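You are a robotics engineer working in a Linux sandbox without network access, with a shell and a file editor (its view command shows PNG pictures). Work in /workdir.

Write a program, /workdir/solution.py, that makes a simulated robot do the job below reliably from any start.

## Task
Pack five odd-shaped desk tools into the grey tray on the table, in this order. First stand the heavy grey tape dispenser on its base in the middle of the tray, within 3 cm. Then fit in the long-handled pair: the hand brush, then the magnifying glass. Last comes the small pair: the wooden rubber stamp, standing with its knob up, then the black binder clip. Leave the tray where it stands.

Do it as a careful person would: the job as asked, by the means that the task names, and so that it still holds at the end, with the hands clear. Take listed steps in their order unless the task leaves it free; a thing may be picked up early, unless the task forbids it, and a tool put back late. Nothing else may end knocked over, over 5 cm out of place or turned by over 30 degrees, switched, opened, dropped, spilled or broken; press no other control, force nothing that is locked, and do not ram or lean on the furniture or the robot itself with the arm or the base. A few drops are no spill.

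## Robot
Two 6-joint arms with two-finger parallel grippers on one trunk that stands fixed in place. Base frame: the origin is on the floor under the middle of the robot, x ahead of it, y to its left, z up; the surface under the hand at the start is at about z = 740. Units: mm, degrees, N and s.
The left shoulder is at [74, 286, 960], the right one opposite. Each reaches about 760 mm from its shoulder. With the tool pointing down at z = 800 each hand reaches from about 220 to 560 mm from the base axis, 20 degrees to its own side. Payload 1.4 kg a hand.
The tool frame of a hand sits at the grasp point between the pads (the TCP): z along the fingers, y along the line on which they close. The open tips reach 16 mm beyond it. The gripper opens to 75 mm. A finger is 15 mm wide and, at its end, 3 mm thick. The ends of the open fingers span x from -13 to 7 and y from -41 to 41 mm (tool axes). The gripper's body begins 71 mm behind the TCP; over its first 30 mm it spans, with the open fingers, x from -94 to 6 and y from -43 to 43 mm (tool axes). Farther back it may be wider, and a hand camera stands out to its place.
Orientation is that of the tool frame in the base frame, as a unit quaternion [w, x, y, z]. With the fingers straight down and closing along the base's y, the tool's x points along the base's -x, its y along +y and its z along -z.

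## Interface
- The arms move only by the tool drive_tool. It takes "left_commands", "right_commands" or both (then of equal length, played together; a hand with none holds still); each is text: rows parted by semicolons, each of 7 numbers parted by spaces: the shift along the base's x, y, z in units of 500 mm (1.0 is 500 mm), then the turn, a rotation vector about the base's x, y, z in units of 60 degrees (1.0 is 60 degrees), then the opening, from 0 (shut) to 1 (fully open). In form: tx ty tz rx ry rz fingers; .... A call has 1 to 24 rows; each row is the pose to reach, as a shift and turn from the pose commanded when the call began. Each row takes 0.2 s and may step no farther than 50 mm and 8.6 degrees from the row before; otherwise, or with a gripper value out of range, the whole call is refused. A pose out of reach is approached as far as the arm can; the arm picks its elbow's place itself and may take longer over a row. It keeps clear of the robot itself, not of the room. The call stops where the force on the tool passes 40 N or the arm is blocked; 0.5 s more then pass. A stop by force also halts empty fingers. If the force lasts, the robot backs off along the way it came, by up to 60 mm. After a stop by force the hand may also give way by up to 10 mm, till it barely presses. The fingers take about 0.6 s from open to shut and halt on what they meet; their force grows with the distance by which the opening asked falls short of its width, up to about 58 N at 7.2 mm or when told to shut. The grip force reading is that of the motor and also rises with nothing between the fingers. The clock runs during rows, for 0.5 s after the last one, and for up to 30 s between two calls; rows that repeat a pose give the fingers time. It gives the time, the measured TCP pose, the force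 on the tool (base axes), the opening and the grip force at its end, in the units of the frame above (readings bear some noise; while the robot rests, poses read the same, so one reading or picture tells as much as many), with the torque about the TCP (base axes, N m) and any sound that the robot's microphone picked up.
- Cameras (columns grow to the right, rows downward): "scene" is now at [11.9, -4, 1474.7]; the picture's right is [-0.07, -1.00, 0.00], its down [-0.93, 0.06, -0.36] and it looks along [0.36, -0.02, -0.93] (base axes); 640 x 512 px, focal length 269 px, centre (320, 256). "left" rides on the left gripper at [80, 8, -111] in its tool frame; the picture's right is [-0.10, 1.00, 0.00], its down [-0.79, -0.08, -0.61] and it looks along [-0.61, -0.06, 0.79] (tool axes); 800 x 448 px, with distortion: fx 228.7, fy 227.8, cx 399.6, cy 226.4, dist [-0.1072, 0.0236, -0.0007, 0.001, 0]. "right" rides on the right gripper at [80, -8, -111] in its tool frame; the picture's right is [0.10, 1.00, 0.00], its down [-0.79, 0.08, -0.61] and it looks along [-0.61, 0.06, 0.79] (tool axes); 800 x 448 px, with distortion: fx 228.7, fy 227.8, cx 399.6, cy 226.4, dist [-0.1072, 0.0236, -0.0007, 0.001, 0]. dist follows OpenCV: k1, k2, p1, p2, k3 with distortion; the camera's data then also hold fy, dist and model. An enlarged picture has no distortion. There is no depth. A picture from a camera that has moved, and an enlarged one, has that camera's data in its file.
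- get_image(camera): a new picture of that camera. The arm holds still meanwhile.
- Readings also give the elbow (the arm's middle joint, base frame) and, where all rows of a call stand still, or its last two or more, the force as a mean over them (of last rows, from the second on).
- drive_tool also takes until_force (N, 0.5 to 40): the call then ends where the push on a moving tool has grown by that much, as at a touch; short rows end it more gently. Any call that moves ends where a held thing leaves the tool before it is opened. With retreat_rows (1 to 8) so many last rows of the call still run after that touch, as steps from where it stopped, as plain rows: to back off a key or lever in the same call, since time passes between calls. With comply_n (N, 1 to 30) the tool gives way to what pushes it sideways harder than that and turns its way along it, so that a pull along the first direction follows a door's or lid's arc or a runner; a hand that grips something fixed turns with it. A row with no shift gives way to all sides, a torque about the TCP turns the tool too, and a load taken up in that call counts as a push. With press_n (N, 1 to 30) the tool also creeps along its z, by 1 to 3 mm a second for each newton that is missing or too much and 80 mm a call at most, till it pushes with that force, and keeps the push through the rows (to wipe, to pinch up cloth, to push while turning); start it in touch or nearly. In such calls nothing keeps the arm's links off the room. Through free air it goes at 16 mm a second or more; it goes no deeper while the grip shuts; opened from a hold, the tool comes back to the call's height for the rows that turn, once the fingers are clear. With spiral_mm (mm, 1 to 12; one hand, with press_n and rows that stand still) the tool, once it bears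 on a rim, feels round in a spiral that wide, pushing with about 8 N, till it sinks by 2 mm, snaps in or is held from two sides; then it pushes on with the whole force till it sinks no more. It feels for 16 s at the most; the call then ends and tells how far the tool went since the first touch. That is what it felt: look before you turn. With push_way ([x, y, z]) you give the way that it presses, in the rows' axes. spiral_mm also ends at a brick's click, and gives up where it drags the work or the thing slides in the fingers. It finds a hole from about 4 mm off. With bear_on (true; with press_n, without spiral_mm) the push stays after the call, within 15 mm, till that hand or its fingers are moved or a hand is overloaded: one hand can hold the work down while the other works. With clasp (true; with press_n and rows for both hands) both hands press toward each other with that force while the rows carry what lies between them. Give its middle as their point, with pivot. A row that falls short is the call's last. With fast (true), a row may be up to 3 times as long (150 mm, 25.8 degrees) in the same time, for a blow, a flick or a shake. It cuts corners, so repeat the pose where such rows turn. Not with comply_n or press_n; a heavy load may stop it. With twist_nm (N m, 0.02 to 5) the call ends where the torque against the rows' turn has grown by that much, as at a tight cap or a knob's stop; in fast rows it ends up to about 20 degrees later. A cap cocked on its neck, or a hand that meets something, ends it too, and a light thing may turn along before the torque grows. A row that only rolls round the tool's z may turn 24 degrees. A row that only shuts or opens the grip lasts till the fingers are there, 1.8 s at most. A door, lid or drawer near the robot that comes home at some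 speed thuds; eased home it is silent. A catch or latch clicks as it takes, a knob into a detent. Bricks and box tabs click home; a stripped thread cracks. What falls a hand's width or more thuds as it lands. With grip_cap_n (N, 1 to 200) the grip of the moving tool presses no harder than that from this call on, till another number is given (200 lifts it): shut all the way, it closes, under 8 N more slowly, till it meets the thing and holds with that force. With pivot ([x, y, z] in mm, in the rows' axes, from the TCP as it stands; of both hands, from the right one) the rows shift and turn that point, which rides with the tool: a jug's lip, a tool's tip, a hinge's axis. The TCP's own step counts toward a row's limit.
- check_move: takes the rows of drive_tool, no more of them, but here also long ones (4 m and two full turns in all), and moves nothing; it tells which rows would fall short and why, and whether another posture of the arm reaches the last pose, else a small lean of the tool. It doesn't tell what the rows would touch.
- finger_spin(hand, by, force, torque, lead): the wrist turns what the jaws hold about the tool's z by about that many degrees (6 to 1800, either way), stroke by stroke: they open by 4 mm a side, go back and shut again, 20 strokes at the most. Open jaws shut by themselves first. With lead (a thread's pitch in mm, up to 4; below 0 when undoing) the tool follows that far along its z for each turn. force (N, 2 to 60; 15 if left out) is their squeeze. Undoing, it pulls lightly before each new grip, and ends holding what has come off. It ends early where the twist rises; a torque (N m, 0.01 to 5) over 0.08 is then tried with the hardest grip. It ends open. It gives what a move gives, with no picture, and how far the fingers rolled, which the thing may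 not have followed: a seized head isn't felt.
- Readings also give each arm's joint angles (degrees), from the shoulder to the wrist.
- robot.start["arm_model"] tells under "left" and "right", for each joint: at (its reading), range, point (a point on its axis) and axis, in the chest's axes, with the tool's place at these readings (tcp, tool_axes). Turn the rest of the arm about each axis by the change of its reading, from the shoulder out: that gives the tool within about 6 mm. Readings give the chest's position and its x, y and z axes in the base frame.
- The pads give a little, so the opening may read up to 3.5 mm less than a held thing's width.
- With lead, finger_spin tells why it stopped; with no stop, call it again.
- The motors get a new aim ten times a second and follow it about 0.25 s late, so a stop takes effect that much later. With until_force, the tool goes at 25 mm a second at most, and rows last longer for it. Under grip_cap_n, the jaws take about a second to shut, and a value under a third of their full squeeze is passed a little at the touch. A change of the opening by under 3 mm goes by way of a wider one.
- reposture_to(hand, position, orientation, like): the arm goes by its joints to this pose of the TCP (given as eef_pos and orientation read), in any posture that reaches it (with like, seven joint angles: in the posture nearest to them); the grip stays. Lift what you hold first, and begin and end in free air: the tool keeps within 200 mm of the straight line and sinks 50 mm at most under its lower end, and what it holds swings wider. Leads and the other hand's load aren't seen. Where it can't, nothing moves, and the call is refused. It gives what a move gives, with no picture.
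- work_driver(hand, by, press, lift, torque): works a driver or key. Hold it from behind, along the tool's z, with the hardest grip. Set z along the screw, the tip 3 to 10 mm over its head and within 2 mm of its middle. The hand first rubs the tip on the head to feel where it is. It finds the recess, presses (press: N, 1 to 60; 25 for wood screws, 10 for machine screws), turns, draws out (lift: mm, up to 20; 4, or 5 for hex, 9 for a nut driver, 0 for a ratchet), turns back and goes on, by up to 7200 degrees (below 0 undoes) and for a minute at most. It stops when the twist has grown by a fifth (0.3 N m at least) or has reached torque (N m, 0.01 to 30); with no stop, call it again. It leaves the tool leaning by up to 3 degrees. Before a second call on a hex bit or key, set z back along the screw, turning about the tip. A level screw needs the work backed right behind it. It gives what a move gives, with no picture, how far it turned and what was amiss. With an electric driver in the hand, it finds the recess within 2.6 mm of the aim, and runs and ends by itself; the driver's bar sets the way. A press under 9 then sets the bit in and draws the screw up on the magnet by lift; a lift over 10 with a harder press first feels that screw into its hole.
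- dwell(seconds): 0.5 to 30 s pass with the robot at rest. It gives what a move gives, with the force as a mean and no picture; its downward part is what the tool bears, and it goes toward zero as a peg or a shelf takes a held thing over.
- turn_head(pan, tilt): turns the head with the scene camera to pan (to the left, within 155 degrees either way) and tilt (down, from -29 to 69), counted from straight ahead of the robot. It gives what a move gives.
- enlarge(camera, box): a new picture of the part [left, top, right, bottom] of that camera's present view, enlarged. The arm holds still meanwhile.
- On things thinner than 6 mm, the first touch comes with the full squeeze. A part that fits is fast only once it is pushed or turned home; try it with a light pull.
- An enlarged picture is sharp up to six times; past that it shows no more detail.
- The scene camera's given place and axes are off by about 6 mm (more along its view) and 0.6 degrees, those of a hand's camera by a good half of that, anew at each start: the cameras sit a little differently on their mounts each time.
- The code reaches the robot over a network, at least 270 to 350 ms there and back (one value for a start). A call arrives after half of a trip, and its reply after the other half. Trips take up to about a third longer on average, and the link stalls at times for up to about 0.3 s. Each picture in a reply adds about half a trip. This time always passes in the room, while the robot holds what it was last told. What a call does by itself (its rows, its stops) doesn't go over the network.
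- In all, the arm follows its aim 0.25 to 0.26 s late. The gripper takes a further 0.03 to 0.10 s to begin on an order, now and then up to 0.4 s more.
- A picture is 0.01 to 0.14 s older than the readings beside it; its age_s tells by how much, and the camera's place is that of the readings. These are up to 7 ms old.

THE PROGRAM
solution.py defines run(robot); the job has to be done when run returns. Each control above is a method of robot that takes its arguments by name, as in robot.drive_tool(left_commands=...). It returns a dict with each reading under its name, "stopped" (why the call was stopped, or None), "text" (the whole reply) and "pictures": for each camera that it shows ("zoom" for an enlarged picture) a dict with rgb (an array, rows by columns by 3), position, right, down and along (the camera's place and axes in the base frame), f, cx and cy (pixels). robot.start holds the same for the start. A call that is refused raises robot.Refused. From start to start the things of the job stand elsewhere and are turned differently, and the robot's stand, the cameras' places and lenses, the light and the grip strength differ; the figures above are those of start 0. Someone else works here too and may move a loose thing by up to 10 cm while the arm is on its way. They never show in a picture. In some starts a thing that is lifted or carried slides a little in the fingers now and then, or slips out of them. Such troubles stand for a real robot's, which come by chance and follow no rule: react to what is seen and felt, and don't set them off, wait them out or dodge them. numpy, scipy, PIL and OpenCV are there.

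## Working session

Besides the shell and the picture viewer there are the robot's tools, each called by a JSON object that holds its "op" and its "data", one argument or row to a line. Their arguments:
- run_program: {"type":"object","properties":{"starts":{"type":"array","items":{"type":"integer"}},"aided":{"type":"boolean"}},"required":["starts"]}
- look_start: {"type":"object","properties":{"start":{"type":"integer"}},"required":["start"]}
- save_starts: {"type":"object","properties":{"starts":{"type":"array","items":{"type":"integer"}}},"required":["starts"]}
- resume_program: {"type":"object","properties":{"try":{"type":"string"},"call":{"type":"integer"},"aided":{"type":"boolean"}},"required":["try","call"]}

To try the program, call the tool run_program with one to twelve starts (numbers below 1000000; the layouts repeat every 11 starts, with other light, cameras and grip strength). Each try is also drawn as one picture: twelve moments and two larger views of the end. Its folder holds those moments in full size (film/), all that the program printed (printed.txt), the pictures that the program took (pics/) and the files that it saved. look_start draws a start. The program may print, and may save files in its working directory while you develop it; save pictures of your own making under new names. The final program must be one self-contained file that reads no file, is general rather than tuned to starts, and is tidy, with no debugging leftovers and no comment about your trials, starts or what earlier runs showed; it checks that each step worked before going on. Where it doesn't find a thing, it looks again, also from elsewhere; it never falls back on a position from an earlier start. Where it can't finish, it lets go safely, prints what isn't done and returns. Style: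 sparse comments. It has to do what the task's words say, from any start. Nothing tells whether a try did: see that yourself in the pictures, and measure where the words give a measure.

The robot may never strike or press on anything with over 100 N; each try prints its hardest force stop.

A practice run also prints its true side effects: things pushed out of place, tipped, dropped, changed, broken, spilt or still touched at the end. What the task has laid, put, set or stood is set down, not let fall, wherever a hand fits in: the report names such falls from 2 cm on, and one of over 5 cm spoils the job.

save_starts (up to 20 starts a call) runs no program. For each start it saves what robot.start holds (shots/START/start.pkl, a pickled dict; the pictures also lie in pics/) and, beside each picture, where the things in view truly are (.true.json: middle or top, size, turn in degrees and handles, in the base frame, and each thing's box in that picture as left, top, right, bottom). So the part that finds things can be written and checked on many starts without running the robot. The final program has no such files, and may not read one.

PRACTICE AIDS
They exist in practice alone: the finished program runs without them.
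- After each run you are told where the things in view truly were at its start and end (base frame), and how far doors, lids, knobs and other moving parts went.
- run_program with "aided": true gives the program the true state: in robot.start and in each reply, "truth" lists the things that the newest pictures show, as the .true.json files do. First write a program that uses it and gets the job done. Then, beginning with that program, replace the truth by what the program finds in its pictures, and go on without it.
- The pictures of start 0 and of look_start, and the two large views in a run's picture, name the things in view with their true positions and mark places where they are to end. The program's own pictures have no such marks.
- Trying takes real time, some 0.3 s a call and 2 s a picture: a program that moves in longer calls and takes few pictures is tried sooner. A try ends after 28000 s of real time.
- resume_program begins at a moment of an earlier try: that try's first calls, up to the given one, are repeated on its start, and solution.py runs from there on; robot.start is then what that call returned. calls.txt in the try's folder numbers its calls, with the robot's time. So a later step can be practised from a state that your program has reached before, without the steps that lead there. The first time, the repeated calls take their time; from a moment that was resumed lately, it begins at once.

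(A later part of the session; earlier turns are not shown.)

```bash
cd /workdir; cat src/00*.py src/10_geom.py src/20_shapes.py src/25_tools.py 2>/dev/null
```

```text
import copy
import itertools
from collections import Counter, namedtuple
from contextlib import suppress

import cv2
import numpy as np
from scipy.ndimage import median_filter
from scipy.spatial import ConvexHull
from scipy.spatial.transform import Rotation

TABLE = 740.0
UP = np.array([0.0, 0.0, 1.0])
GREY, DARK, WOOD, TAPE, HAIR, WIRE, BULK = range(7)


# ---------------------------------------------------------------- geometry

def unit(v):
    return v / np.maximum(np.linalg.norm(v, axis=-1, keepdims=True), 1e-9)


def frame(shift=(0, 0, 0), turn=(0, 0, 0)):
    """4x4 pose, or a stack of them, from a shift in mm and a rotation vector in degrees."""
    shift, turn = np.broadcast_arrays(np.array(shift, float), np.array(turn, float))
    pose = np.zeros((*shift.shape[:-1], 4, 4))
    pose[..., :3, :3] = Rotation.from_rotvec(turn.copy(), degrees=True).as_matrix()
    pose[..., :3, 3], pose[..., 3, 3] = shift, 1
    return pose


def about(pivot, shift=(0, 0, 0), turn=(0, 0, 0)):
    return frame(np.add(pivot, shift), turn) @ frame(np.negative(pivot))


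def inv(pose):
    return np.linalg.inv(pose)


def apply(pose, points):
    """Points carried by a pose, or by each of a stack of poses."""
    shift = pose[:3, 3] if pose.ndim == 2 else pose[..., None, :3, 3]
    return np.asarray(points) @ np.swapaxes(pose[..., :3, :3], -1, -2) + shift


def turn_of(pose):
    return Rotation.from_matrix(pose[..., :3, :3]).as_rotvec(degrees=True)


def slant(v):
    return np.degrees(np.arccos(np.clip(v[..., 2], -1, 1)))


def heading(v):
    return np.degrees(np.arctan2(v[..., 1], v[..., 0]))


def wrap(angle):
    return (angle + 180) % 360 - 180


def ramp(value, low, high):
    return np.clip((value - low) / (high - low), 0, 1)


def sieved(points, size):
    """One point for each cube of that size."""
    return points[np.unique(np.floor(points / size).astype(int) @ (1, 2000, 4000000), return_index=True)[1]]


def thinned(weight, count):
    """About count indices, spread in proportion to weight."""
    total = np.cumsum(weight)
    return np.searchsorted(total, (np.arange(count) + 0.5) / count * total[-1])


# ---------------------------------------------------------------- shapes

def bar(rows, bevel=0.0):
    """Rings of a bar along x from rows (x, y0, y1, z0, z1)."""
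    rings = []
    for x, y0, y1, z0, z1 in rows:
        b = min(bevel, 0.4 * abs(y1 - y0), 0.4 * abs(z1 - z0))
        ring = [(y0, z0), (y1, z0), (y1, z1), (y0, z1)]
        if bevel:
            ring = [(y0 + b, z0), (y1 - b, z0), (y1, z0 + b), (y1, z1 - b),
                    (y1 - b, z1), (y0 + b, z1), (y0, z1 - b), (y0, z0 + b)]
        rings.append([(x, y, z) for y, z in ring])
    return np.array(rings, float)


def box(x0, x1, y0, y1, z0, z1):
    return bar([(x0, y0, y1, z0, z1), (x1, y0, y1, z0, z1)])


def turned(profile, axis, centre, squash=1.0, sides=20):
    """Rings of a body of revolution from rows (place on the axis, radius)."""
    a = np.arange(sides) * 2 * np.pi / sides
    rings = np.array([np.c_[np.full(sides, s), r * np.cos(a), squash * r * np.sin(a)] for s, r in profile])
    return np.roll(rings, axis, axis=2) + centre


def mirrored(rings, axis=1):
    return rings * np.where(np.arange(3) == axis, -1, 1)


def skin(rings):
    """Outward-facing triangles over a stack of rings; capped unless it closes on itself."""
    k, m = rings.shape[:2]
    index = np.arange(k * m).reshape(k, m)
    closed = np.allclose(rings[0], rings[-1])
    if closed:
        index[-1] = index[0]
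    a, d = index[:-1], index[1:]
    b, c = np.roll(a, -1, 1), np.roll(d, -1, 1)
    faces = [np.stack(f, -1).reshape(-1, 3) for f in ((a, b, c), (a, c, d))]
    if not closed:
        fan = np.array([(0, i, i + 1) for i in range(1, m - 1)])
        faces += [index[0][fan[:, ::-1]], index[-1][fan]]
    faces = np.vstack(faces)
    volume = np.linalg.det(rings.reshape(-1, 3)[faces]).sum()
    return faces if volume > 0 else faces[:, ::-1]


class Shape:
    """A rigid model: triangles, points along its edges and points on its surface."""

    def __init__(self, parts, spacing=3.0):
        starts = np.cumsum([0] + [r.size // 3 for _, r in parts])
        faces = [skin(r) + s for (_, r), s in zip(parts, starts)]
        part = np.concatenate([np.full(len(f), i) for i, f in enumerate(faces)])
        stuff = np.array([m for m, _ in parts])[part]
        self.corners = np.vstack([r.reshape(-1, 3) for _, r in parts])
        self.faces = np.vstack(faces)
        self.triangles = tri = self.corners[self.faces]
        cross = np.cross(tri[:, 1] - tri[:, 0], tri[:, 2] - tri[:, 0])
        normal = unit(cross)
        hulls = [ConvexHull(r.reshape(-1, 3)).equations for _, r in parts]
        solid = [not np.allclose(r[0], r[-1]) for _, r in parts]

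        owner = {(f[i], f[i - 2]): n for n, f in enumerate(self.faces.tolist()) for i in range(3)}
        rows = []
        for (a, b), one in owner.items():
            two = owner[b, a]
            if a < b and normal[one] @ normal[two] < 0.9995 and stuff[one] != BULK:
                n = max(1, round(np.linalg.norm(self.corners[b] - self.corners[a]) / spacing))
                rows += [(a, b, one, two, n, i) for i in range(n)]
        a, b, one, two, n, i = np.array(rows, int).reshape(-1, 6).T
        step = (self.corners[b] - self.corners[a]) / n[:, None]
        point = self.corners[a] + step * (i + 0.5)[:, None]
        keep = np.ones(len(a), bool)
        for k, hull in enumerate(hulls):
            for p, q in ((one, two), (two, one)):
                inside = ((point + 0.5 * normal[p] - 0.3 * normal[q]) @ hull[:, :3].T + hull[:, 3] < 0).all(1)
                keep &= ~(inside & solid[k] & (part[one] != k) & (stuff[one] == parts[k][0]))
        self.edge, self.step, self.edge_stuff = point[keep], step[keep], stuff[one][keep]
        self.sides = np.stack([normal[one], normal[two]])[:, keep]
        self.sharp = (self.sides[0] * self.sides[1]).sum(1) < 0.6

        self.areas = np.linalg.norm(cross, axis=1) / 2
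        self.surface, pick = self.scatter(spacing)
        self.normal, self.stuff = normal[pick], stuff[pick]
        self.cloud = sieved(self.scatter(1.5)[0], 2)
        self.low, self.high = self.corners.min(0), self.corners.max(0)
        self.middle = (self.low + self.high) / 2
        self.radius = np.linalg.norm(self.high - self.low) / 2
        self.sketches = {}

    def scatter(self, spacing):
        """Points all over the surface and the triangles they lie on."""
        rng = np.random.default_rng(0)
        pick = rng.choice(len(self.areas), int(self.areas.sum() / spacing ** 2), p=self.areas / self.areas.sum())
        return (rng.dirichlet(np.ones(3), len(pick))[:, :, None] * self.triangles[pick]).sum(1), pick

    def hides(self, eye, points, margin=2.0):
        """Which points lie behind this shape, seen from eye (all in the shape's frame)."""
        a, b, c = (self.triangles - eye).transpose(1, 0, 2)
        volume = (a * np.cross(b, c)).sum(1)
        front = volume < 0
        a, b, c = a[front], b[front], c[front]
        rays = (points - eye).astype(np.float32)
        u, v, w = (rays @ np.cross(p, q).T.astype(np.float32) for p, q in ((a, b), (b, c), (c, a)))
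        short = (1 - margin / np.linalg.norm(rays, axis=1))[:, None]
        return ((u <= 0) & (v <= 0) & (w <= 0) & ((u + v + w) * short < volume[front])).any(1)

    def outline(self, eye):
        """Indices of the edge points seen from eye, and whether each is on a silhouette."""
        facing = ((eye - self.edge) * self.sides).sum(2) > 0
        rim = facing[0] != facing[1]
        seen = np.flatnonzero(rim | (facing[0] & self.sharp))
        seen = seen[~self.hides(eye, self.edge[seen])]
        return seen, rim[seen]

    def sketch(self, eye):
        """A few edge points (with their directions) and tinted points (with their materials) seen from about eye."""
        key = tuple(np.round(4 * unit(eye - self.middle)))
        if key not in self.sketches:
            eye = self.middle + unit(np.array(key)) * 700
            seen, rim = self.outline(eye)
            weight = np.linalg.norm(np.cross(self.step[seen], unit(eye)), axis=1) * TRUST[self.edge_stuff[seen]]
            edges = seen[thinned(weight * np.where(rim, 1, 0.5), 48)]
            spots = self.tinted(eye, 12)
            self.sketches[key] = self.edge[edges], self.step[edges], self.surface[spots], self.stuff[spots]
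        return self.sketches[key]

    def tinted(self, eye, count):
        """Indices of surface points seen from eye whose material has a telling colour."""
        facing = (unit(eye - self.surface) * self.normal).sum(1)
        spots = np.flatnonzero(np.isin(self.stuff, (DARK, WOOD, TAPE, HAIR)) & (facing > 0.4))[:10 * count]
        return spots[~self.hides(eye, self.surface[spots])][:count]


# ---------------------------------------------------------------- the things (mm; origin on the floor under the middle)

def tray_shape():
    """Long axis along x, the open end at -x."""
    length, width, height, wall = 172, 127.2, 63.7, 2.2
    posts = [-length] + [-128.1 + 24.3 * i + side for i in range(12) for side in (-6.3, 6.3)] + [length]
    side = [box(-length, length, width - wall, width, *z) for z in ((0, 15.5), (49.9, height))]
    side += [box(a, b, width - wall, width, 15.5, 49.9) for a, b in zip(posts[::2], posts[1::2])]
    side.append(box(-length, wall - length, 97.2, width - wall, 8, height))
    side[-1][:, 0, 1] = 101
    parts = side + [mirrored(s) for s in side]
    parts += [box(a, b, wall - width, width - wall, 0, top) for a, b, top in
              ((length - wall, length, height), (-length, wall - length, 8), (wall - length, length - wall, 3))]
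    for rings in parts:
        rings[..., :2] *= 1 - 4.1 * (1 - rings[..., 2:] / height) / np.array([length, width])
    return Shape([(GREY, rings) for rings in parts], 5)


def dispenser_shape():
    """The cutter at -x."""
    tops = [(-73.3, 48), (-71, 55.5), (-62, 55.5), (-54, 43.4), (-45, 32.4), (-33, 30.4), (0, 36), (20, 44.6),
            (36, 49.8), (58, 39), (70, 28.8), (73.8, 16.5)]
    wall = bar([(x, 17.4, 28.3, 0, z) for x, z in tops], 1.5)
    hub = turned([(9.8, 16.4), (23, 16.4)], 1, (27, 0, 38.6))
    return Shape([(GREY, wall), (GREY, mirrored(wall)), (GREY, box(-74.5, -58.4, -17.4, 17.4, 0, 53)),
                  (GREY, box(-58.4, 76, -17.4, 17.4, 0, 10)), (DARK, hub), (DARK, mirrored(hub)),
                  (TAPE, turned([(-9.8, 33.2), (9.8, 33.2)], 1, (27, 0, 38.6), sides=28)),
                  (TAPE, bar([(-66, -9.8, 9.8, 55.9, 56.1), (21.4, -9.8, 9.8, 71.1, 71.3)]))])


def brush_shape():
    """On its bristles, the head at +x."""
    head = bar([(x, -w, w, 51, 60.5) for x, w in ((-20.6, 16.2), (105, 16.2), (138.2, 12.5))], 2.5)
    handle = bar([(x, -w, w, z0, z1) for x, w, z0, z1 in (
        (-140.5, 4.8, 65, 69), (-132, 9.8, 59.5, 73.8), (-100, 10, 54.4, 73.7), (-60, 10.5, 51.4, 70.3),
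        (-18, 10.7, 52, 66.3), (6, 9.1, 52, 65.8))], 3.5)
    bristles = np.array([[(x, -25, 0), (x, 25, 0), (x, 10, 51), (x, -10, 51)] for x in (-11, 131.5)], float)
    shape = Shape([(GREY, head), (GREY, handle), (HAIR, bristles)])
    shape.cloud[:, 1] = shape.cloud[:, 1].clip(-18, 18)  # the outer bristles give way
    return shape


def magnifier_shape():
    """The lens at +x."""
    ring = turned([(3, 37.5), (3, 41.5), (12, 41.5), (12, 37.5), (3, 37.5)], 2, (52.5, 0, 0), sides=32)
    lens = turned([(4, 38.5), (10, 38.5)], 2, (52.5, 0, 0), sides=16)
    handle = turned([(-94.7, 3), (-92, 8), (-85, 11.6), (-70, 12.3), (-50, 11.8), (-25, 9), (-5, 7.7), (14, 8.8)],
                    0, (0, 0, 8.6), 0.75, 16)
    return Shape([(DARK, ring), (BULK, lens), (DARK, handle)])


def stamp_shape():
    block = bar([(x, -w, w, 2.5, top) for x, w, top in
                 ((-30.5, 12.7, 14.7), (-28.5, 14.7, 16.7), (28.5, 14.7, 16.7), (30.5, 12.7, 14.7))], 2)
    ball = [(60.1 - 18.3 * np.cos(a), 15.7 * np.sin(a)) for a in np.radians([40, 60, 80, 100, 120, 140, 158, 173])]
    knob = turned([(16.7, 9), (27, 8), (36, 7.5), (44, 9)] + ball, 2, (0, 0, 0))
    return Shape([(WOOD, block), (WOOD, knob), (BULK, box(-28, 28, -13, 13, 0, 2.5))], 2.5)


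def clip_shape():
    """The wire handles at +y."""
    section = [(-23.5, 15.3), (-25.4, 1), (-10, 0), (-4.3, 5.5), (-8.3, 14.2)]
    body = np.array([[(x, y, z) for y, z in section] for x in (-15.8, 15.8)])
    path = np.array([(12.5, -4.5, 6), (5.3, 0.5, 5.5), (6.3, 21, 3.4), (3.5, 25, 3)])
    path = np.vstack([path, mirrored(path, 0)[::-1]])
    side = np.cross(unit(np.gradient(path, axis=0)), UP)
    return Shape([(DARK, body), (WIRE, path[:, None] + np.stack([side, 0 * side + UP, -side, 0 * side - UP], 1))], 2)


def rounded(length, width, radius, z):
    angles = np.radians([quarter + a for quarter in (0, 90, 180, 270) for a in (1, 30, 60, 89)])
    ring = np.c_[np.cos(angles), np.sin(angles)]
    return np.c_[np.sign(ring) * (length - radius, width - radius) + radius * ring, np.full(len(ring), z)]


def crate_shapes():
    """The clear storage box: the glinting lines that show it, and the walls to keep away from."""
    loops = [(133, 92, 15, 2), (172, 118, 30, 152), (156, 102, 18, 163)]
    lines = [np.array([rounded(a + i, b + i, r + i, z + j) for i, j in ((0, 0), (1, 1), (0, 2), (-1, 1), (0, 0))])
             for a, b, r, z in loops]
    walls = np.array([rounded(*row) for row in
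                      ((135, 94, 15, 0), (156, 104, 18, 140), (172, 118, 30, 144), (172, 118, 30, 165))])
    latch = box(172, 197, -45, 45, 120, 150)
    return (Shape([(WIRE, rings) for rings in lines], 6),
            Shape([(BULK, walls), (BULK, latch), (BULK, mirrored(latch, 0))], 4))


def finger_shape(spacing):
    """In the tool's frame, with the pad at y = 0."""
    rows = [(16, -3.5, 0, 2), (3, -17, 0, 3.4), (-17, -35, 0.7, 8.3), (-37, -52, 1.7, 17.5), (-52, -75, 2.9, 23.2),
            (-60, -95, 3.5, 24)]
    blade = np.array([[(back, y0, z), (7.3, y0, z), (7.3, y1, z), (back, y1, z)] for z, back, y0, y1 in rows], float)
    return Shape([(DARK, blade), (BULK, box(-95, 8, -30, 26, -72, -59))], spacing)


TRAY = tray_shape()
CRATE_LINES, CRATE = crate_shapes()
FINGER = finger_shape(2)
PALM = Shape([(BULK, box(-94, 8, -46, 46, -101, -64)), (BULK, box(-76, -12, -32, 32, -220, -101))], 12)
HAND_CAMERA = Shape([(BULK, box(64, 108, -28, 28, -145, -97)), (BULK, box(-12, 64, -15, 15, -150, -115))], 12)
WRIST = Shape([(BULK, turned([(30, 32), (92, 32)], 0, (0, 0, 0), sides=12))], 12)
MIRROR = np.diag([1, -1, 1, 1])


class Tool:
    """A thing to pack: its shape, the other ways it can lie, and where the pads may take it."""

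    def __init__(self, name, shape, sure, spots, lying, rolls=(0,), play=3.0, upright=False, span=360):
        self.name, self.shape, self.sure, self.upright = name, shape, sure, upright
        self.play = np.array([4, 1, 4, play, 7, play])  # how far off it may sit in the fingers
        self.body = self.home = None
        self.set_down = False
        self.mirages = []
        self.rests = [self.resting(frame(turn=turn)) for turn in [(0, 0, 0)] + lying]
        self.yaws = np.arange(0, span, min(630 / shape.radius, 15))
        self.points = sieved(shape.cloud, 7)
        grips = []
        for point, axis, depth, cost in spots:
            axis = unit(np.array(axis, float))
            for closing in (axis, -axis):
                base = frame(point)
                normal = unit(np.cross(closing, UP if abs(axis[2]) < 0.9 else (1, 0, 0)))
                base[:3, :3] = np.c_[normal, closing, np.cross(normal, closing)]
                for spin in range(0, 360, 10):
                    for roll in rolls:
                        pose = base @ frame(turn=(0, spin, 0)) @ frame(turn=(roll, 0, 0)) @ frame((2, 0, depth - 16))
                        x, y, z = apply(inv(pose), self.points).T
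                        between = (z < 16) & (x < 8) & (x > z - 20)
                        if between.any() and not ((z < -54) & (np.abs(x) < 100) & (np.abs(y) < 50)).any():
                            grips.append((pose, 2 * np.abs(y[between]).max(), cost + (roll / 7) ** 2))
        self.grips, self.widths, self.costs = (np.array(column) for column in zip(*grips))

    def resting(self, turn):
        corners = apply(turn, self.shape.corners)
        return frame((0, 0, -corners[:, 2].min())) @ turn

    def rest_like(self, pose):
        """The way of lying that comes nearest to this pose."""
        return max(self.rests, key=lambda rest: rest[2, :3] @ pose[2, :3])

    def distrust(self, hold):
        """Make grips like this one cost more."""
        apart = inv(hold) @ self.grips
        self.costs += 1.5 * ((np.linalg.norm(apart[:, :3, 3], axis=1) < 9) & (np.linalg.norm(turn_of(apart), axis=1) < 14))


def level(*headings):
    return [(np.cos(a), np.sin(a), 0) for a in np.radians(headings)]


def make_tools():
    """In packing order. A spot is (point, closing axis, reach of the tips past it, cost)."""
    across = (0, 1, 0)
    return [
        Tool("tape dispenser", dispenser_shape(), 0.58,
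             [((x, 0, z), across, depth, cost) for x, z, depth, cost in
              ((4, 24, 18, 0), (-8, 24, 18, 1), (16, 24, 18, 1), (16, 34, 10, 1.5), (22, 38, 9, 3))],
             [(90, 0, 0), (-90, 0, 0)], play=0.5, upright=True),
        Tool("hand brush", brush_shape(), 0.48,
             [((25, 0, 55), across, 13, 0), ((25, 0, 55), across, 8, 1), ((-40, 0, 60), across, 14, 1),
              ((-35, 0, 60), UP, 8, 1)],
             [(96, 0, 0), (-96, 0, 0)], play=0.5),
        Tool("magnifying glass", magnifier_shape(), 0.74,
             [((x, 0, 8.6), across, 6.5, cost) for x, cost in ((-6, 0), (-22, 0.7), (-45, 2.5))],
             [], rolls=(0, -8, 8, -16, 16)),
        Tool("rubber stamp", stamp_shape(), 0.68,
             [((0, 0, 60), axis, 13, 0) for axis in level(0, 30, 60, 90, 120, 150)],
             [(91, 0, 0), (0, 103, 0)], upright=True, span=180),
        Tool("binder clip", clip_shape(), 0.70, [((0, -16, 8), (1, 0, 0), 6, 0)],
             [(172, 0, 0), (0, 90, 0)], rolls=(0, -8, 8, -16, 16)),
    ]
```

```bash
cd /workdir; cat src/50_arm.py
```

```text
# ---------------------------------------------------------------- the arms

OPEN = 75.0
DOWN = frame(turn=(0, 180, 0))
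FRICTION = np.array([0.2, 0.65, 0.38, 0.3, 0.3, 0.26])  # degrees by which each joint trails its aim


class Trouble(Exception):
    """A step didn't work; the hand has to clear away and the table be looked at again."""


class Chain:
    """An arm's kinematics, for stacks of poses."""

    def __init__(self, model, chest):
        live = [j for j, axis in enumerate(model["axis"]) if np.any(axis)]
        self.axes = unit(np.array(model["axis"], float)[live] @ chest[:3, :3].T)
        self.points = apply(chest, np.array(model["point"])[live])
        self.at = np.array(model["at"])[live]
        self.low, self.high = np.array(model["range"], float)[live].T
        self.low[2] = 24  # the elbow stays bent
        tool = frame(model["tcp"])
        tool[:3, :3] = np.transpose(model["tool_axes"])
        self.tool = chest @ tool

    def bearing(self, poses):
        return heading(poses[..., :3, 3] - self.points[0])

    def forward(self, angles):
        motion, axes, points = np.tile(np.eye(4), (len(angles), 1, 1)), [], []
        for axis, point, turn in zip(self.axes, self.points, (angles - self.at).T):
            axes.append(motion[:, :3, :3] @ axis)
            points.append(motion[:, :3, :3] @ point + motion[:, :3, 3])
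            motion = motion @ about(point, turn=turn[:, None] * axis)
        poses, axes, points = motion @ self.tool, np.stack(axes, 1), np.stack(points, 1)
        return poses, np.concatenate([np.radians(np.cross(axes, poses[:, None, :3, 3] - points)), 3 * axes], 2)

    def solve(self, poses):
        """Joint angles for each pose, and by how much they miss it."""
        angles = np.tile([0.0, 30, 90, 60, 90, 0], (len(poses), 1))
        angles[:, 0] = self.at[0] + self.axes[0, 2] * (self.bearing(poses) - self.bearing(self.tool))
        for _ in range(12):
            now, jacobian = self.forward(angles)
            miss = np.c_[poses[:, :3, 3] - now[:, :3, 3], 3 * turn_of(poses[:, :3, :3] @ np.swapaxes(now[:, :3, :3], 1, 2))]
            step = np.linalg.solve(jacobian @ np.swapaxes(jacobian, 1, 2) + 0.05 * np.eye(6), jacobian @ miss[..., None])[..., 0]
            step /= np.maximum(np.abs(step).max(1, keepdims=True) / 35, 1)
            angles = np.clip(angles + step, self.low - 1, self.high + 1)
        return angles, np.linalg.norm(miss, axis=1)

    def slack(self, poses):
        """Degrees left to the nearest joint limit at each pose; negative where it is out of reach."""
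        angles, miss = self.solve(poses)
        return np.where(miss < 2, np.minimum(angles - self.low, self.high - angles).min(1), -1 - miss)

    def wrist(self, poses):
        """The frame of the wrist's motor, which sticks out away from the shoulder."""
        centre, along = apply(poses, [(-44, 0, -166)])[..., 0, :], poses[..., :3, 2]
        out = unit(np.cross(along, np.cross(centre - self.points[0], UP)))
        frames = frame(centre)
        frames[..., :3, :3] = np.stack([out, np.cross(along, out), along], -1)
        return frames


class Arm:
    """One hand. pose is where the pictures say it is; read is where its motors say it is."""

    def __init__(self, robot, side):
        self.robot, self.side = robot, side
        start = robot.start
        chest = frame(start["chest position"])
        chest[:3, :3] = np.transpose(start["chest axes"])
        self.chain = Chain(start["arm_model"][side], chest)
        self.park = frame(self.chain.points[0] * (1, 1, 0) + (140, 220 if side == "left" else -220, TABLE + 220)) @ DOWN
        self.shift, self.turn = np.zeros(3), np.zeros(3)
        self.opening = OPEN
        self.held = None  # a body in the tool's frame
        self.way_out = 0.0  # the slope of the way it came in by
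        self.note(start)
        self.mount = self.drawn_mount = inv(self.read) @ View.of(start["pictures"][side]).pose
        self.aim, self.lag, self.own_sag = self.angles, np.zeros(6), np.zeros(6)

    def note(self, reply):
        w, x, y, z = reply[self.side + "_orientation"]
        self.read = frame(reply[self.side + "_eef_pos"], Rotation.from_quat([x, y, z, w]).as_rotvec(degrees=True))
        self.width = reply[self.side + "_gripper_width"]

    @property
    def angles(self):
        return self.chain.solve(self.read[None])[0][0]

    @property
    def sag(self):
        """By how much the joints fall short of their aim beyond their friction."""
        return self.aim - self.angles - self.lag

    @property
    def pose(self):
        return self.offset(self.read, 1)

    def offset(self, poses, sign):
        """Poses with the hand's error added or taken off; its tilt swings round with the arm."""
        swing = frame(turn=np.multiply.outer(self.chain.bearing(poses), UP))[..., :3, :3]
        return about(poses[..., :3, 3], sign * self.shift, sign * swing @ self.turn) @ poses

    def locate(self, pose):
        self.shift = pose[:3, 3] - self.read[:3, 3]
        self.turn = apply(frame(turn=-self.chain.bearing(self.read) * UP), turn_of(pose @ inv(self.read)))

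    def slack(self, poses):
        return self.chain.slack(self.offset(poses, -1))

    def miss(self, goal):
        return np.linalg.norm(goal[:3, 3] - self.pose[:3, 3]) + 0.7 * np.linalg.norm(turn_of(goal @ inv(self.pose)))

    def parts(self, pose):
        jaw = frame((0, self.width / 2, 0))
        return [Body(FINGER, pose @ jaw), Body(FINGER, pose @ MIRROR @ jaw), Body(PALM, pose)]

    def picture(self, box=(0, 0, 800, 448)):
        """A view in the tool's frame."""
        view = View.of(self.robot.enlarge(camera=self.side, box=list(box))["pictures"]["zoom"])
        self.read = view.pose @ inv(self.drawn_mount)
        return view.at(self.mount)

    def calibrate(self):
        """Find how the camera sits on the hand from where it sees the fingers."""
        view = self.picture((200, 112, 600, 336)).at(self.drawn_mount)
        *fingers, palm = self.parts(np.eye(4))
        state, share = align([view], fingers, view.eye, np.array([3.2, 2.2, 2.2, 0.2, 0.2, 0.2]), [palm])
        log("mount", self.side, state, share)  # DEV
        if share > 0.25:
            self.mount = inv(about(view.eye, state[:3], state[3:])) @ view.pose

    def way(self, start, goal, pace=40.0):
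        """Poses from start to goal, turning the wrist through the middle of its range."""
        yaws = [self.chain.bearing(p) + wrap(heading(p[:3, 1]) - 90 - self.chain.bearing(p)) for p in (start, goal)]
        tilts = [frame(turn=-yaw * UP) @ frame(turn=turn_of(p)) for yaw, p in zip(yaws, (start, goal))]
        shift, tilt = goal[:3, 3] - start[:3, 3], turn_of(tilts[1] @ inv(tilts[0]))
        angle = abs(yaws[1] - yaws[0]) + np.linalg.norm(tilt)
        count = int(max(np.linalg.norm(shift) / pace, angle / min(pace / 4, 7.5))) + 1
        share = np.arange(1, count + 1)[:, None] / count
        return frame(start[:3, 3] + share * shift, (yaws[0] + share * (yaws[1] - yaws[0])) * UP) @ frame(turn=share * tilt) @ tilts[0]

    def send(self, aims):
        """Command these joint angles one after the other."""
        aims = np.vstack([self.aim, np.clip(aims, self.chain.low + 1, self.chain.high - 1)])
        poses = self.chain.forward(aims)[0]
        counts = np.maximum(np.linalg.norm(np.diff(poses[:, :3, 3], axis=0), axis=1) / 47,
                            np.linalg.norm(turn_of(poses[1:] @ inv(poses[:-1])), axis=1) / 8.2).astype(int) + 1
        aims = np.vstack([np.linspace(a, b, n + 1)[1:] for a, b, n in zip(aims, aims[1:], counts)])
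        for part in np.array_split(aims, (len(aims) + 23) // 24):
            before, *poses = self.chain.forward(np.vstack([self.aim, part]))[0]
            rows = [(*(p[:3, 3] - before[:3, 3]) / 500, *turn_of(p @ inv(before)) / 60, self.opening / OPEN) for p in poses]
            try:
                reply = self.robot.drive_tool(**{self.side + "_commands": "; ".join(" ".join(f"{v:.5f}" for v in row) for row in rows)})
            except self.robot.Refused as refusal:
                raise Trouble(f"a move of the {self.side} hand was refused: {refusal}")
            self.note(reply)
            self.aim = part[-1]
            halt = reply["stopped"] or next((key for key in reply if "out of reach" in key), None)
            if halt:
                self.aim, self.lag = self.angles, np.zeros(6)
            if self.held and self.width < 4:
                self.held = None
                raise Trouble(f"the {self.side} hand has lost what it held")
            if halt:
                raise Trouble(f"the {self.side} hand didn't finish its move ({halt})")

    def move(self, *goals, pace=40.0):
        """Go through these poses, each joint's aim leading by its friction and its present sag."""
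        ends = [self.read] + [self.offset(goal, -1) for goal in goals]
        path = np.concatenate([self.way(a, b, pace) for a, b in zip(ends, ends[1:])])
        sag, last, aims = self.sag, self.angles, []
        for angles in self.chain.solve(path)[0]:
            moving = np.abs(angles - last) > 0.06
            self.lag = np.where(moving, np.sign(angles - last) * FRICTION, self.lag)
            last = np.where(moving, angles, last)
            aims.append(angles + sag + self.lag)
        self.send(aims)
        log("move", self.side[0], goals[-1][:3, 3], "left", goals[-1][:3, 3] - self.pose[:3, 3], turn_of(goals[-1] @ inv(self.pose)), "sag", self.sag)  # DEV

    def reach(self, goal, within=2.0, tries=3, pace=15.0):
        """Move, then work off what is missing, unless something is in the way. Gives the miss."""
        miss = self.miss(goal)
        for _ in range(tries):
            if miss < within:
                break
            self.move(goal, pace=pace)
            before, miss = miss, self.miss(goal)
            if miss > max(0.7 * before, 6):
                break
        return miss

    def relax(self):
        """Stop pushing and carrying, so that the hand doesn't spring when it comes free."""
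        self.lag = np.zeros(6)
        self.send(np.linspace(self.aim, self.angles + self.own_sag, 4)[1:])

    def jaws(self, opening):
        self.opening = float(np.clip(opening, 0, OPEN))
        self.send([self.aim] * 3)
```

```bash
cd /workdir; cat src/60_world.py src/70_plan.py
```

```text
# ---------------------------------------------------------------- what is where

FLOOR = 4.0  # of the tray, over the table
INSIDE = np.array([166.0, 121.0])


class World:
    """Where the tray and the tools are, in a frame in which the tray stands level on the table."""

    def __init__(self, robot):
        self.robot = robot
        self.tools = make_tools()
        self.tray = self.tray_share = self.crate = self.head = None
        self.fix = np.eye(4)

    def bodies(self, without=None):
        return [self.tray] + [tool.body for tool in self.tools if tool.body and tool is not without]

    def margin(self, points):
        """How far points are inside the tray's walls."""
        return (INSIDE - np.abs(apply(inv(self.tray.pose), points)[..., :2])).min(-1)

    def contains(self, body):
        return self.margin(apply(body.pose, body.shape.cloud[::20])).min() > -6

    def ground(self, points):
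        return TABLE + FLOOR * (self.margin(points) > -4)

    def turn_head(self, pan, tilt):
        self.robot.turn_head(pan=pan, tilt=tilt)
        self.head = View.of(self.robot.get_image(camera="scene")["pictures"]["scene"])

    def picture(self, points, least=53):
        """An enlarged scene view that holds these points."""
        pixels = self.head.at(self.head.pose @ self.fix).project(points)[0]
        low, high = pixels.min(0), pixels.max(0)
        half = np.array([1, 0.8]) * min(max(least, *(high - low) / (2, 1.6)), 160)
        centre = np.clip((low + high) / 2, half, self.head.size - half)
        reply = self.robot.enlarge(camera="scene", box=[int(round(v)) for v in (*(centre - half), *(centre + half))])
        view = View.of(reply["pictures"]["zoom"])
        return view.at(view.pose @ self.fix)

    def overview(self):
        (near, right), (far, left) = AREA
        return [self.picture(np.array([(near, side, TABLE), (far, 0, TABLE + 165), (near, 0, TABLE)]))
                for side in (left, right)]

    def find_tray(self):
        """Find the tray, and from its size and slant the scene camera's error; then the clear box."""
        views = self.overview()
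        loose = np.array([5, 5, 6, 0.5, 0.5, 2])
        for span in (12, 180):
            found = [settle(views, body, sigma=loose) for body in candidates(views, TRAY, np.eye(4), np.arange(-span, span + 1, 3))]
            share, tray = max(((support(views, [body])[0], body) for body in found), key=lambda f: f[0])
            if share > 0.25:
                break
        log("tray", share)  # DEV
        if share < 0.22:
            return None
        self.tray, self.tray_share = Body(TRAY, frame((*tray.pose[:2, 3], TABLE), heading(tray.pose[:3, 0]) * UP)), share
        motion = self.tray.pose @ inv(tray.pose)
        self.fix = self.fix @ inv(views[0].pose) @ motion @ views[0].pose
        views = [view.at(motion @ view.pose) for view in views]
        found = [settle(views, body) for body in candidates(views, CRATE_LINES, np.eye(4), np.arange(0, 180, 3), AREA + (120, 0))]
        share, crate = max(((support(views, [body])[0], body) for body in found), key=lambda f: f[0])
        self.crate = Body(CRATE, crate.pose) if share > 0.17 else None
        log("crate", share, crate.pose[:3, 3], heading(crate.pose[:3, 0]))  # DEV
        return views

    def follow_tray(self, views):
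        """If the tray no longer shows where it stood, find it again; what lies in it has gone with it."""
        others = self.bodies()[1:]
        share = support(views, [self.tray], others)[0]
        log("tray", share)  # DEV
        if share > 0.8 * self.tray_share:
            return
        yaws = heading(self.tray.pose[:3, 0]) + np.arange(-30, 31, 3)
        found = [self.tray] + candidates(views, TRAY, np.eye(4), yaws, around(self.tray))
        found = [settle(views, body, others, ON_TABLE * (1, 1, 0, 0, 0, 0.5)) for body in found]
        best, tray = max(((support(views, [body], others)[0], body) for body in found), key=lambda f: f[0])
        log("tray again", best, tray.distance(self.tray))  # DEV
        if best > max(1.15 * share, 0.22):
            for tool in self.tools:
                if tool.body and tool.set_down and self.contains(tool.body):
                    tool.body = tool.set_down = tool.body.moved(tray.pose @ inv(self.tray.pose))
            self.tray = tray
        self.tray_share = max(best, share)

    def ranked(self, tool, views, bodies, others):
        """The bodies fitted to the views, each with its merit, the best first."""
        found = []
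        for body in bodies:
            body = settle(views, body, others)
            merit = support(views, [body], others, 2 * body.shape.radius)[0] + 0.3 * tint(views, body, others)
            merit += 0.12 * self.contains(body) * bool(tool.set_down)
            merit -= 0.12 * sum(body.distance(mirage) < 20 for mirage in tool.mirages)
            found.append((merit, body))
        return sorted(found, key=lambda f: -f[0])

    def search(self, tool, views, rests, area):
        found = [body for rest in rests for body in candidates(views, tool.shape, rest, tool.yaws, area, 8)]
        found = [body.moved(frame((self.ground(body.middle) - TABLE) * UP)) for body in found]
        solid = self.bodies(tool)[1:]
        return [body for body in found if not any(other.holds(body.middle) for other in solid)]

    def unmoved(self, tool, views):
        """Whether the views still show a tool where it was, or can't show that place at all."""
        others = self.bodies(tool)
        body = settle(views, tool.body, others, widths=(2.5, 1.2))
        share, length = support(views, [body], others)
        colour, hidden = tint(views, body, others), length < 0.45 * support(views, [body])[1]
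        log("unmoved", tool.name, share, colour, hidden, body.distance(tool.body), check(self, tool))  # DEV
        if hidden:
            return bool(tool.set_down)
        if share + 0.3 * colour < tool.sure * (0.55 if tool.set_down else 0.8) or body.distance(tool.body) > 6:
            return False
        tool.body = body
        return True

    def find(self, tool, views, hand=()):
        """Look for a tool near where it was, then everywhere, then lying in other ways. Tells whether it is sure."""
        others = self.bodies(tool) + list(hand)
        best = (tool.sure, tool.set_down) if tool.set_down else (0.75 * tool.sure, None)
        stages = [(tool.rests[:1], AREA), (tool.rests[1:], AREA)]
        if tool.body:
            stages.insert(0, (tool.rests, around(tool.body)))
        for rests, area in stages:
            found = self.ranked(tool, views, self.search(tool, views, rests, area), others)
            rivals = [body for merit, body in found if merit > max(found[0][0] - 0.12, 0.45 * tool.sure)]
            if hand:
                best = max([best] + found[:1], key=lambda f: f[0])
            for _ in range(0 if hand else 3):
                if rivals:
                    here = [body for body in rivals if np.linalg.norm(body.middle - rivals[0].middle) < 60]
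                    rivals = [body for body in rivals if body not in here]
                    zoom = self.picture(np.vstack([apply(body.pose, body.shape.corners) for body in here]))
                    best = max(best, self.ranked(tool, [zoom], here, others)[0], key=lambda f: f[0])
            if best[0] > tool.sure:
                break
        tool.body = best[1]
        log("find", tool.name, best[0], check(self, tool))  # DEV
        return best[0] > tool.sure

    def survey(self, views=None):
        """Bring the places of all tools up to date. Gives those that it isn't sure of."""
        if not views:
            views = self.overview()
            self.follow_tray(views)
        moved = [tool for tool in self.tools if not (tool.body and self.unmoved(tool, views))]
        return [tool for tool in moved if not self.find(tool, views)]

    def feel(self, arm, view, tool):
        """Find how a held tool sits in the fingers."""
        others = arm.parts(np.eye(4)) + [body.moved(inv(arm.pose)) for body in self.bodies()]
        pivot, best = np.zeros(3), (0.24, arm.held)
        for wide in (1, 3):
            state, share = align([view], [arm.held], pivot, tool.play * wide, others)
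            held = arm.held.moved(about(pivot, state[:3], state[3:]))
            log("held", wide, state, share)  # DEV
            if support([view], [held], others)[1] > tool.shape.radius * 2:
                best = max(best, (share - 0.02 * (wide - 1), held), key=lambda f: f[0])
            if best[0] > 0.36:
                break
        arm.held = best[1]

    def observe(self, arm, rough, target=None):
        """Take a picture from the hand; from it, correct the hand's pose and the places of things near it.
        The target is the tool that it holds or goes for. Gives the view and the parts of the hand."""
        view = arm.picture()
        if arm.held:
            self.feel(arm, view, target)
        pose = arm.pose
        view, pivot = view.at(pose @ view.pose), pose[:3, 3]
        parts = arm.parts(pose) + ([arm.held.moved(pose)] if arm.held else [])
        tools = [tool for tool in self.tools if tool.body]
        sigma = np.array([7, 7, 5, 1.8, 1.8, 1.8]) * rough
        state, share = align([view], self.bodies(), pivot, sigma, parts)
        own = [np.zeros(6)] + [np.array([1, 1, 0.1, 0.1, 0.1, 1]) * (3 if tool is target else 1.5) for tool in tools]
        state, bodies = refine([view], self.bodies(), pivot, sigma, parts, (2.5, 1.6, 1.2), state, own)
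        motion = inv(about(pivot, state[:3], state[3:]))
        view, parts = view.at(motion @ view.pose), [part.moved(motion) for part in parts]
        share = support([view], bodies, parts)[0]
        marks = [support([view], [body], parts + [b for b in bodies if b is not body]) for body in bodies[1:]]
        log("observe", arm.side, state, share, *(f"{t.name[:2]}:{m[0]:.2f}/{m[1]:.0f}" for t, m in zip(tools, marks) if m[1]))  # DEV
        sketch(view, bodies + parts)  # DEV
        if target in tools and marks[tools.index(target)][0] < 0.22:
            target.mirages.append(target.body)
            raise Trouble(f"the {target.name} isn't where it was")
        if share < 0.2:
            raise Trouble(f"the {arm.side} hand's camera doesn't show what was expected")
        arm.locate(motion @ pose)
        for tool, body, (share, length) in zip(tools, bodies[1:], marks):
            if share > 0.22 and length > tool.shape.radius * 3:
                tool.body = body
        return view, parts


# ---------------------------------------------------------------- planning

HOVER = 100.0
HEIGHTS = np.array([0, 14, 32, 54, 77, HOVER])
JAW_POINTS = np.vstack([sieved(FINGER.cloud, 8), FINGER.edge[FINGER.edge[:, 2] > -20][::2]])
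PALM_POINTS = sieved(np.vstack([PALM.cloud, HAND_CAMERA.cloud]), 15)
PALM_POINTS = PALM_POINTS[PALM_POINTS[:, 2] > -170]
WRIST_POINTS = sieved(WRIST.cloud[WRIST.cloud[:, 2] > -5], 12)
Plan = namedtuple("Plan", "cost pose opening tilt")


class Room:
    """Distance from the things on the table, on a grid."""

    ORIGIN, CELL, SIZE, FAR = np.array([100.0, -700.0, TABLE]), np.array([2.0, 2.0, 4.0]), (380, 700, 50), 28

    def __init__(self, world, without=None):
        self.world = world
        solid = np.zeros(self.SIZE, bool)
        for body in world.bodies(without):
            points = apply(body.pose, body.shape.cloud)
            solid[self.cells(points[points[:, 2] > TABLE + 5])] = True
        solid = np.logical_or.accumulate(solid[..., ::-1], 2)[..., ::-1].copy()
        if world.crate:
            solid[self.cells(apply(world.crate.pose, CRATE.cloud))] = True
        flat = np.array([np.uint16((2 * np.minimum(cv2.distanceTransform(np.uint8(~layer), cv2.DIST_L2, 5), self.FAR / 2)) ** 2)
                         for layer in np.moveaxis(solid, 2, 0)])
        near = flat.copy()
        for k in range(1, self.FAR // 4):
            np.minimum(near[k:], flat[:-k] + (4 * k) ** 2, out=near[k:])
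            np.minimum(near[:-k], flat[k:] + (4 * k) ** 2, out=near[:-k])
        self.squares = np.moveaxis(near, 0, 2)

    def cells(self, points):
        index = np.clip((points - self.ORIGIN) / self.CELL, 0, np.subtract(self.SIZE, 1)).astype(int)
        return index[..., 0], index[..., 1], index[..., 2]

    def gap(self, poses, points):
        stack = poses.reshape(-1, 4, 4)
        least = [self.squares[self.cells(apply(stack[i:i + 200], points))].min(1) for i in range(0, len(stack), 200)]
        return np.sqrt(np.concatenate(least).astype(float)).reshape(poses.shape[:-2])

    def hand_gap(self, arm, poses, openings):
        jaw = frame(np.multiply.outer(openings, (0, 0.5, 0)))
        return np.minimum.reduce([self.gap(poses @ jaw, JAW_POINTS), self.gap(poses @ MIRROR @ jaw, JAW_POINTS),
                                  self.gap(poses, PALM_POINTS), self.gap(arm.chain.wrist(poses), WRIST_POINTS)])

    def height(self, arm, poses, openings):
        """Of the hand's lowest corner over the table or the tray's floor."""
        jaw = frame(np.multiply.outer(openings, (0, 0.5, 0)))
        corners = [apply(poses @ jaw, FINGER.corners), apply(poses @ MIRROR @ jaw, FINGER.corners),
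                   apply(poses, HAND_CAMERA.corners) - 8 * UP, apply(arm.chain.wrist(poses), WRIST.corners) - 15 * UP]
        return np.concatenate(corners, -2)[..., 2].min(-1) - self.world.ground(poses[..., :3, 3])


def raised(poses, height, tilt=0.0):
    """The poses on the way in from above; with tilt, the way slopes sideways to pass under something."""
    axis = unit(np.cross(poses[..., :3, 1], UP)) * tilt
    return about(poses[..., :3, 3], height * frame(turn=axis)[..., :3, 2], axis * min(height / 30, 1)) @ poses


def rate(arm, room, poses, widths, costs, tilts=(0,), leeway=0.0, batch=150):
    """For tool poses at which to take or leave something: plans for those in reach that have room.
    The cheapest are tried first, till the rest can't come within leeway of the best."""
    lean = slant(-poses[:, :3, 2])
    wrist = np.abs(wrap(heading(poses[:, :3, 1]) - 90 - arm.chain.bearing(poses)))
    costs = costs + (lean / 22) ** 2
    index = np.flatnonzero((lean < 56) & (np.abs(poses[:, 2, 1]) < 0.42) & (wrist < 130) & (widths < OPEN - 8))
    index = index[np.argsort(costs[index])]
    plans, best, checked = {}, np.inf, 0
    for first in range(0, len(index), batch):
        part = index[first:first + batch]
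        if costs[part[0]] > best + leeway or checked > (900 if plans else 3000):
            break
        slack = arm.slack(poses[part])
        part, slack = part[slack > 3], slack[slack > 3]
        checked += len(part)
        for tilt in tilts if len(part) else ():
            least = np.minimum(slack, arm.slack(raised(poses[part], HOVER, tilt)) + 1)
            price = costs[part] + abs(tilt) / 12 + np.where(least > 3, 6 * np.exp(-np.abs(least) / 6), np.inf)
            for spare, risk in ((13, 0), (9, 0.3), (6, 1), (4, 2.5)):
                keep = price + risk < np.minimum([plans[k].cost if k in plans else np.inf for k in part], best + leeway)
                if not keep.any():
                    break
                chosen = part[keep]
                openings = np.minimum(widths[chosen] + 2 * spare, OPEN)
                lift = np.maximum(1 - room.height(arm, poses[chosen], openings), 0)
                ends = frame(lift[:, None] * UP) @ poses[chosen]
                gap = room.hand_gap(arm, np.array([raised(ends, h, tilt) for h in HEIGHTS]), openings).min(0)
                total = price[keep] + risk + (lift / 2.5) ** 2 + 12 * np.exp(-gap / 4.5)
                for k in np.flatnonzero((gap > 0) & (lift < 6)):
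                    if chosen[k] not in plans or total[k] < plans[chosen[k]].cost:
                        plans[chosen[k]] = Plan(total[k], ends[k], openings[k], tilt)
                        best = min(best, total[k])
    return dict(sorted(plans.items(), key=lambda item: item[1].cost))


def slots(world, room, tool, rest):
    """Poses in the tray for a tool that lies as rest, and their costs."""
    if tool is world.tools[0]:
        # A little off the middle, to leave the brush a lane on its own side.
        brush = world.tools[1].body
        side = np.sign(apply(inv(world.tray.pose), brush.middle)[1]) if brush else 1
        places = [(x, -side * y) for x, y in ((3, 17), (-3, 17), (3, 8))]
        local = frame([(*place, FLOOR) for place in places for _ in "ab"], [(0, 0, 90), (0, 0, -90)] * len(places))
        poses = world.tray.pose @ local
        return poses, np.repeat([0, 0.5, 4], 2) + 12 * np.exp(-room.gap(poses, tool.points) / 4)
    outline = sieved(apply(rest, tool.shape.cloud) * (1, 1, 0), 6) + 2 * UP
    grid = np.stack(np.meshgrid(np.arange(-150, 151, 3), np.arange(-108, 109, 3), [FLOOR]), -1).reshape(-1, 3)
    patch = np.floor(grid[:, :2] / 45 + 0.5) @ (1, 100)
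    hull = outline[ConvexHull(outline[:, :2]).vertices]
    poses, costs = [], []
    for yaw in range(0, 360, 5 if tool.shape.radius > 90 else 15):
        flat = apply(frame(turn=yaw * UP), hull)[:, :2]
        gap = np.minimum(INSIDE - (grid[:, :2] + flat.max(0)), INSIDE - (4, 0) + (grid[:, :2] + flat.min(0))).min(1)
        keep = np.flatnonzero(gap > 1)
        if len(keep):
            tried = world.tray.pose @ frame(grid[keep], yaw * UP)
            gap = np.minimum(gap[keep], room.gap(tried, outline))
            for label in np.unique(patch[keep]):
                best = np.argmax(np.where(patch[keep] == label, gap, -1))
                if gap[best] > 1:
                    poses.append(tried[best] @ rest)
                    costs.append(12 * np.exp(-gap[best] / 6))
    poses, costs = np.array(poses).reshape(-1, 4, 4), np.array(costs)
    if len(poses):
        middles = apply(poses, tool.shape.middle[None])[:, 0]
        costs += 1.5 * np.any([body.hides(world.head.eye, middles - 4 * UP) for body in world.bodies(tool)], 0)
    order = np.argsort(costs)[:200]
    return poses[order], costs[order]


def spots(world, room, tool, rest):
    """Poses on the table where a tool may wait, and their costs: the places where tools were found."""
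    homes = [(*other.home[:2], TABLE) for other in world.tools if other.home is not None]
    poses = np.array([frame(home, yaw * UP) @ rest for home in homes for yaw in range(0, 360, 15)])
    gap = room.gap(poses, tool.points)
    ends = apply(inv(world.tray.pose) @ poses, tool.points)[..., 0]
    keep = (gap > 4) & (ends.min(1) > -95 - tool.shape.radius / 2) & (ends.max(1) < 190)
    return poses[keep], 12 * np.exp(-gap[keep] / 10)


def twist(arm, poses, others):
    """The cost of turning the wrist between two stacks of poses."""
    turns = [wrap(heading(p[..., :3, 1]) - 90 - arm.chain.bearing(p)) for p in (poses, others)]
    return np.abs(turns[0] - turns[1]) / 150


def plan_transfer(arms, room, tool, places, place_costs):
    """The arm, the grasp, its width and the index of the place that cost least together."""
    options = []
    for arm in arms if len(places) else ():
        grasps = rate(arm, room, tool.body.pose @ tool.grips, tool.widths, tool.costs, (0, -8, 8, -15, 15), 6)
        grips = list(grasps)[:50]
        if grips:
            starts = np.array([grasps[g].pose for g in grips])
            poses = places[:, None] @ inv(tool.body.pose) @ starts
            costs = np.add.outer(place_costs, [grasps[g].cost for g in grips]) + twist(arm, poses, starts)
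            ends = rate(arm, room, poses.reshape(-1, 4, 4), np.tile(tool.widths[grips], len(places)), costs.ravel())
            for k in list(ends)[:1]:
                place, grip = divmod(k, len(grips))
                options.append((ends[k].cost, arm, grasps[grips[grip]], tool.widths[grips[grip]], place))
                log("option", arm.side, describe(grasps[grips[grip]]), describe(ends[k]))  # DEV
    return min(options, key=lambda option: option[0])[1:] if options else None


def route(arm, room, goal):
    """Poses to pass on the way to goal: straight if there is room, else higher up or nearer the robot."""
    start, options = arm.pose, []
    for back, up in ((0, 0), (0, 30), (40, 30), (0, 70), (60, 70), (110, 70)):
        stops = [frame((-back, 0, up)) @ pose for pose in (start, goal)] * bool(up) + [goal]
        path = np.concatenate([arm.way(a, b, 15) for a, b in zip([start] + stops, stops)])
        gap = room.hand_gap(arm, path, np.full(len(path), arm.width if arm.held else max(arm.opening, arm.width)))
        if arm.held:
            gap = np.minimum(gap, room.gap(path @ arm.held.pose, sieved(arm.held.shape.cloud, 8)))
        overreach = min(max(-arm.slack(path).min(), 0), 30)
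        options.append((min(gap.min() - min(gap[0], gap[-1], 16), 0) - overreach / 2 - (up + back) / 60, stops))
        if options[-1][0] > -1.5:
            break
    log("route", [round(o[0], 1) for o in options])  # DEV
    return max(options, key=lambda option: option[0])[1]
```

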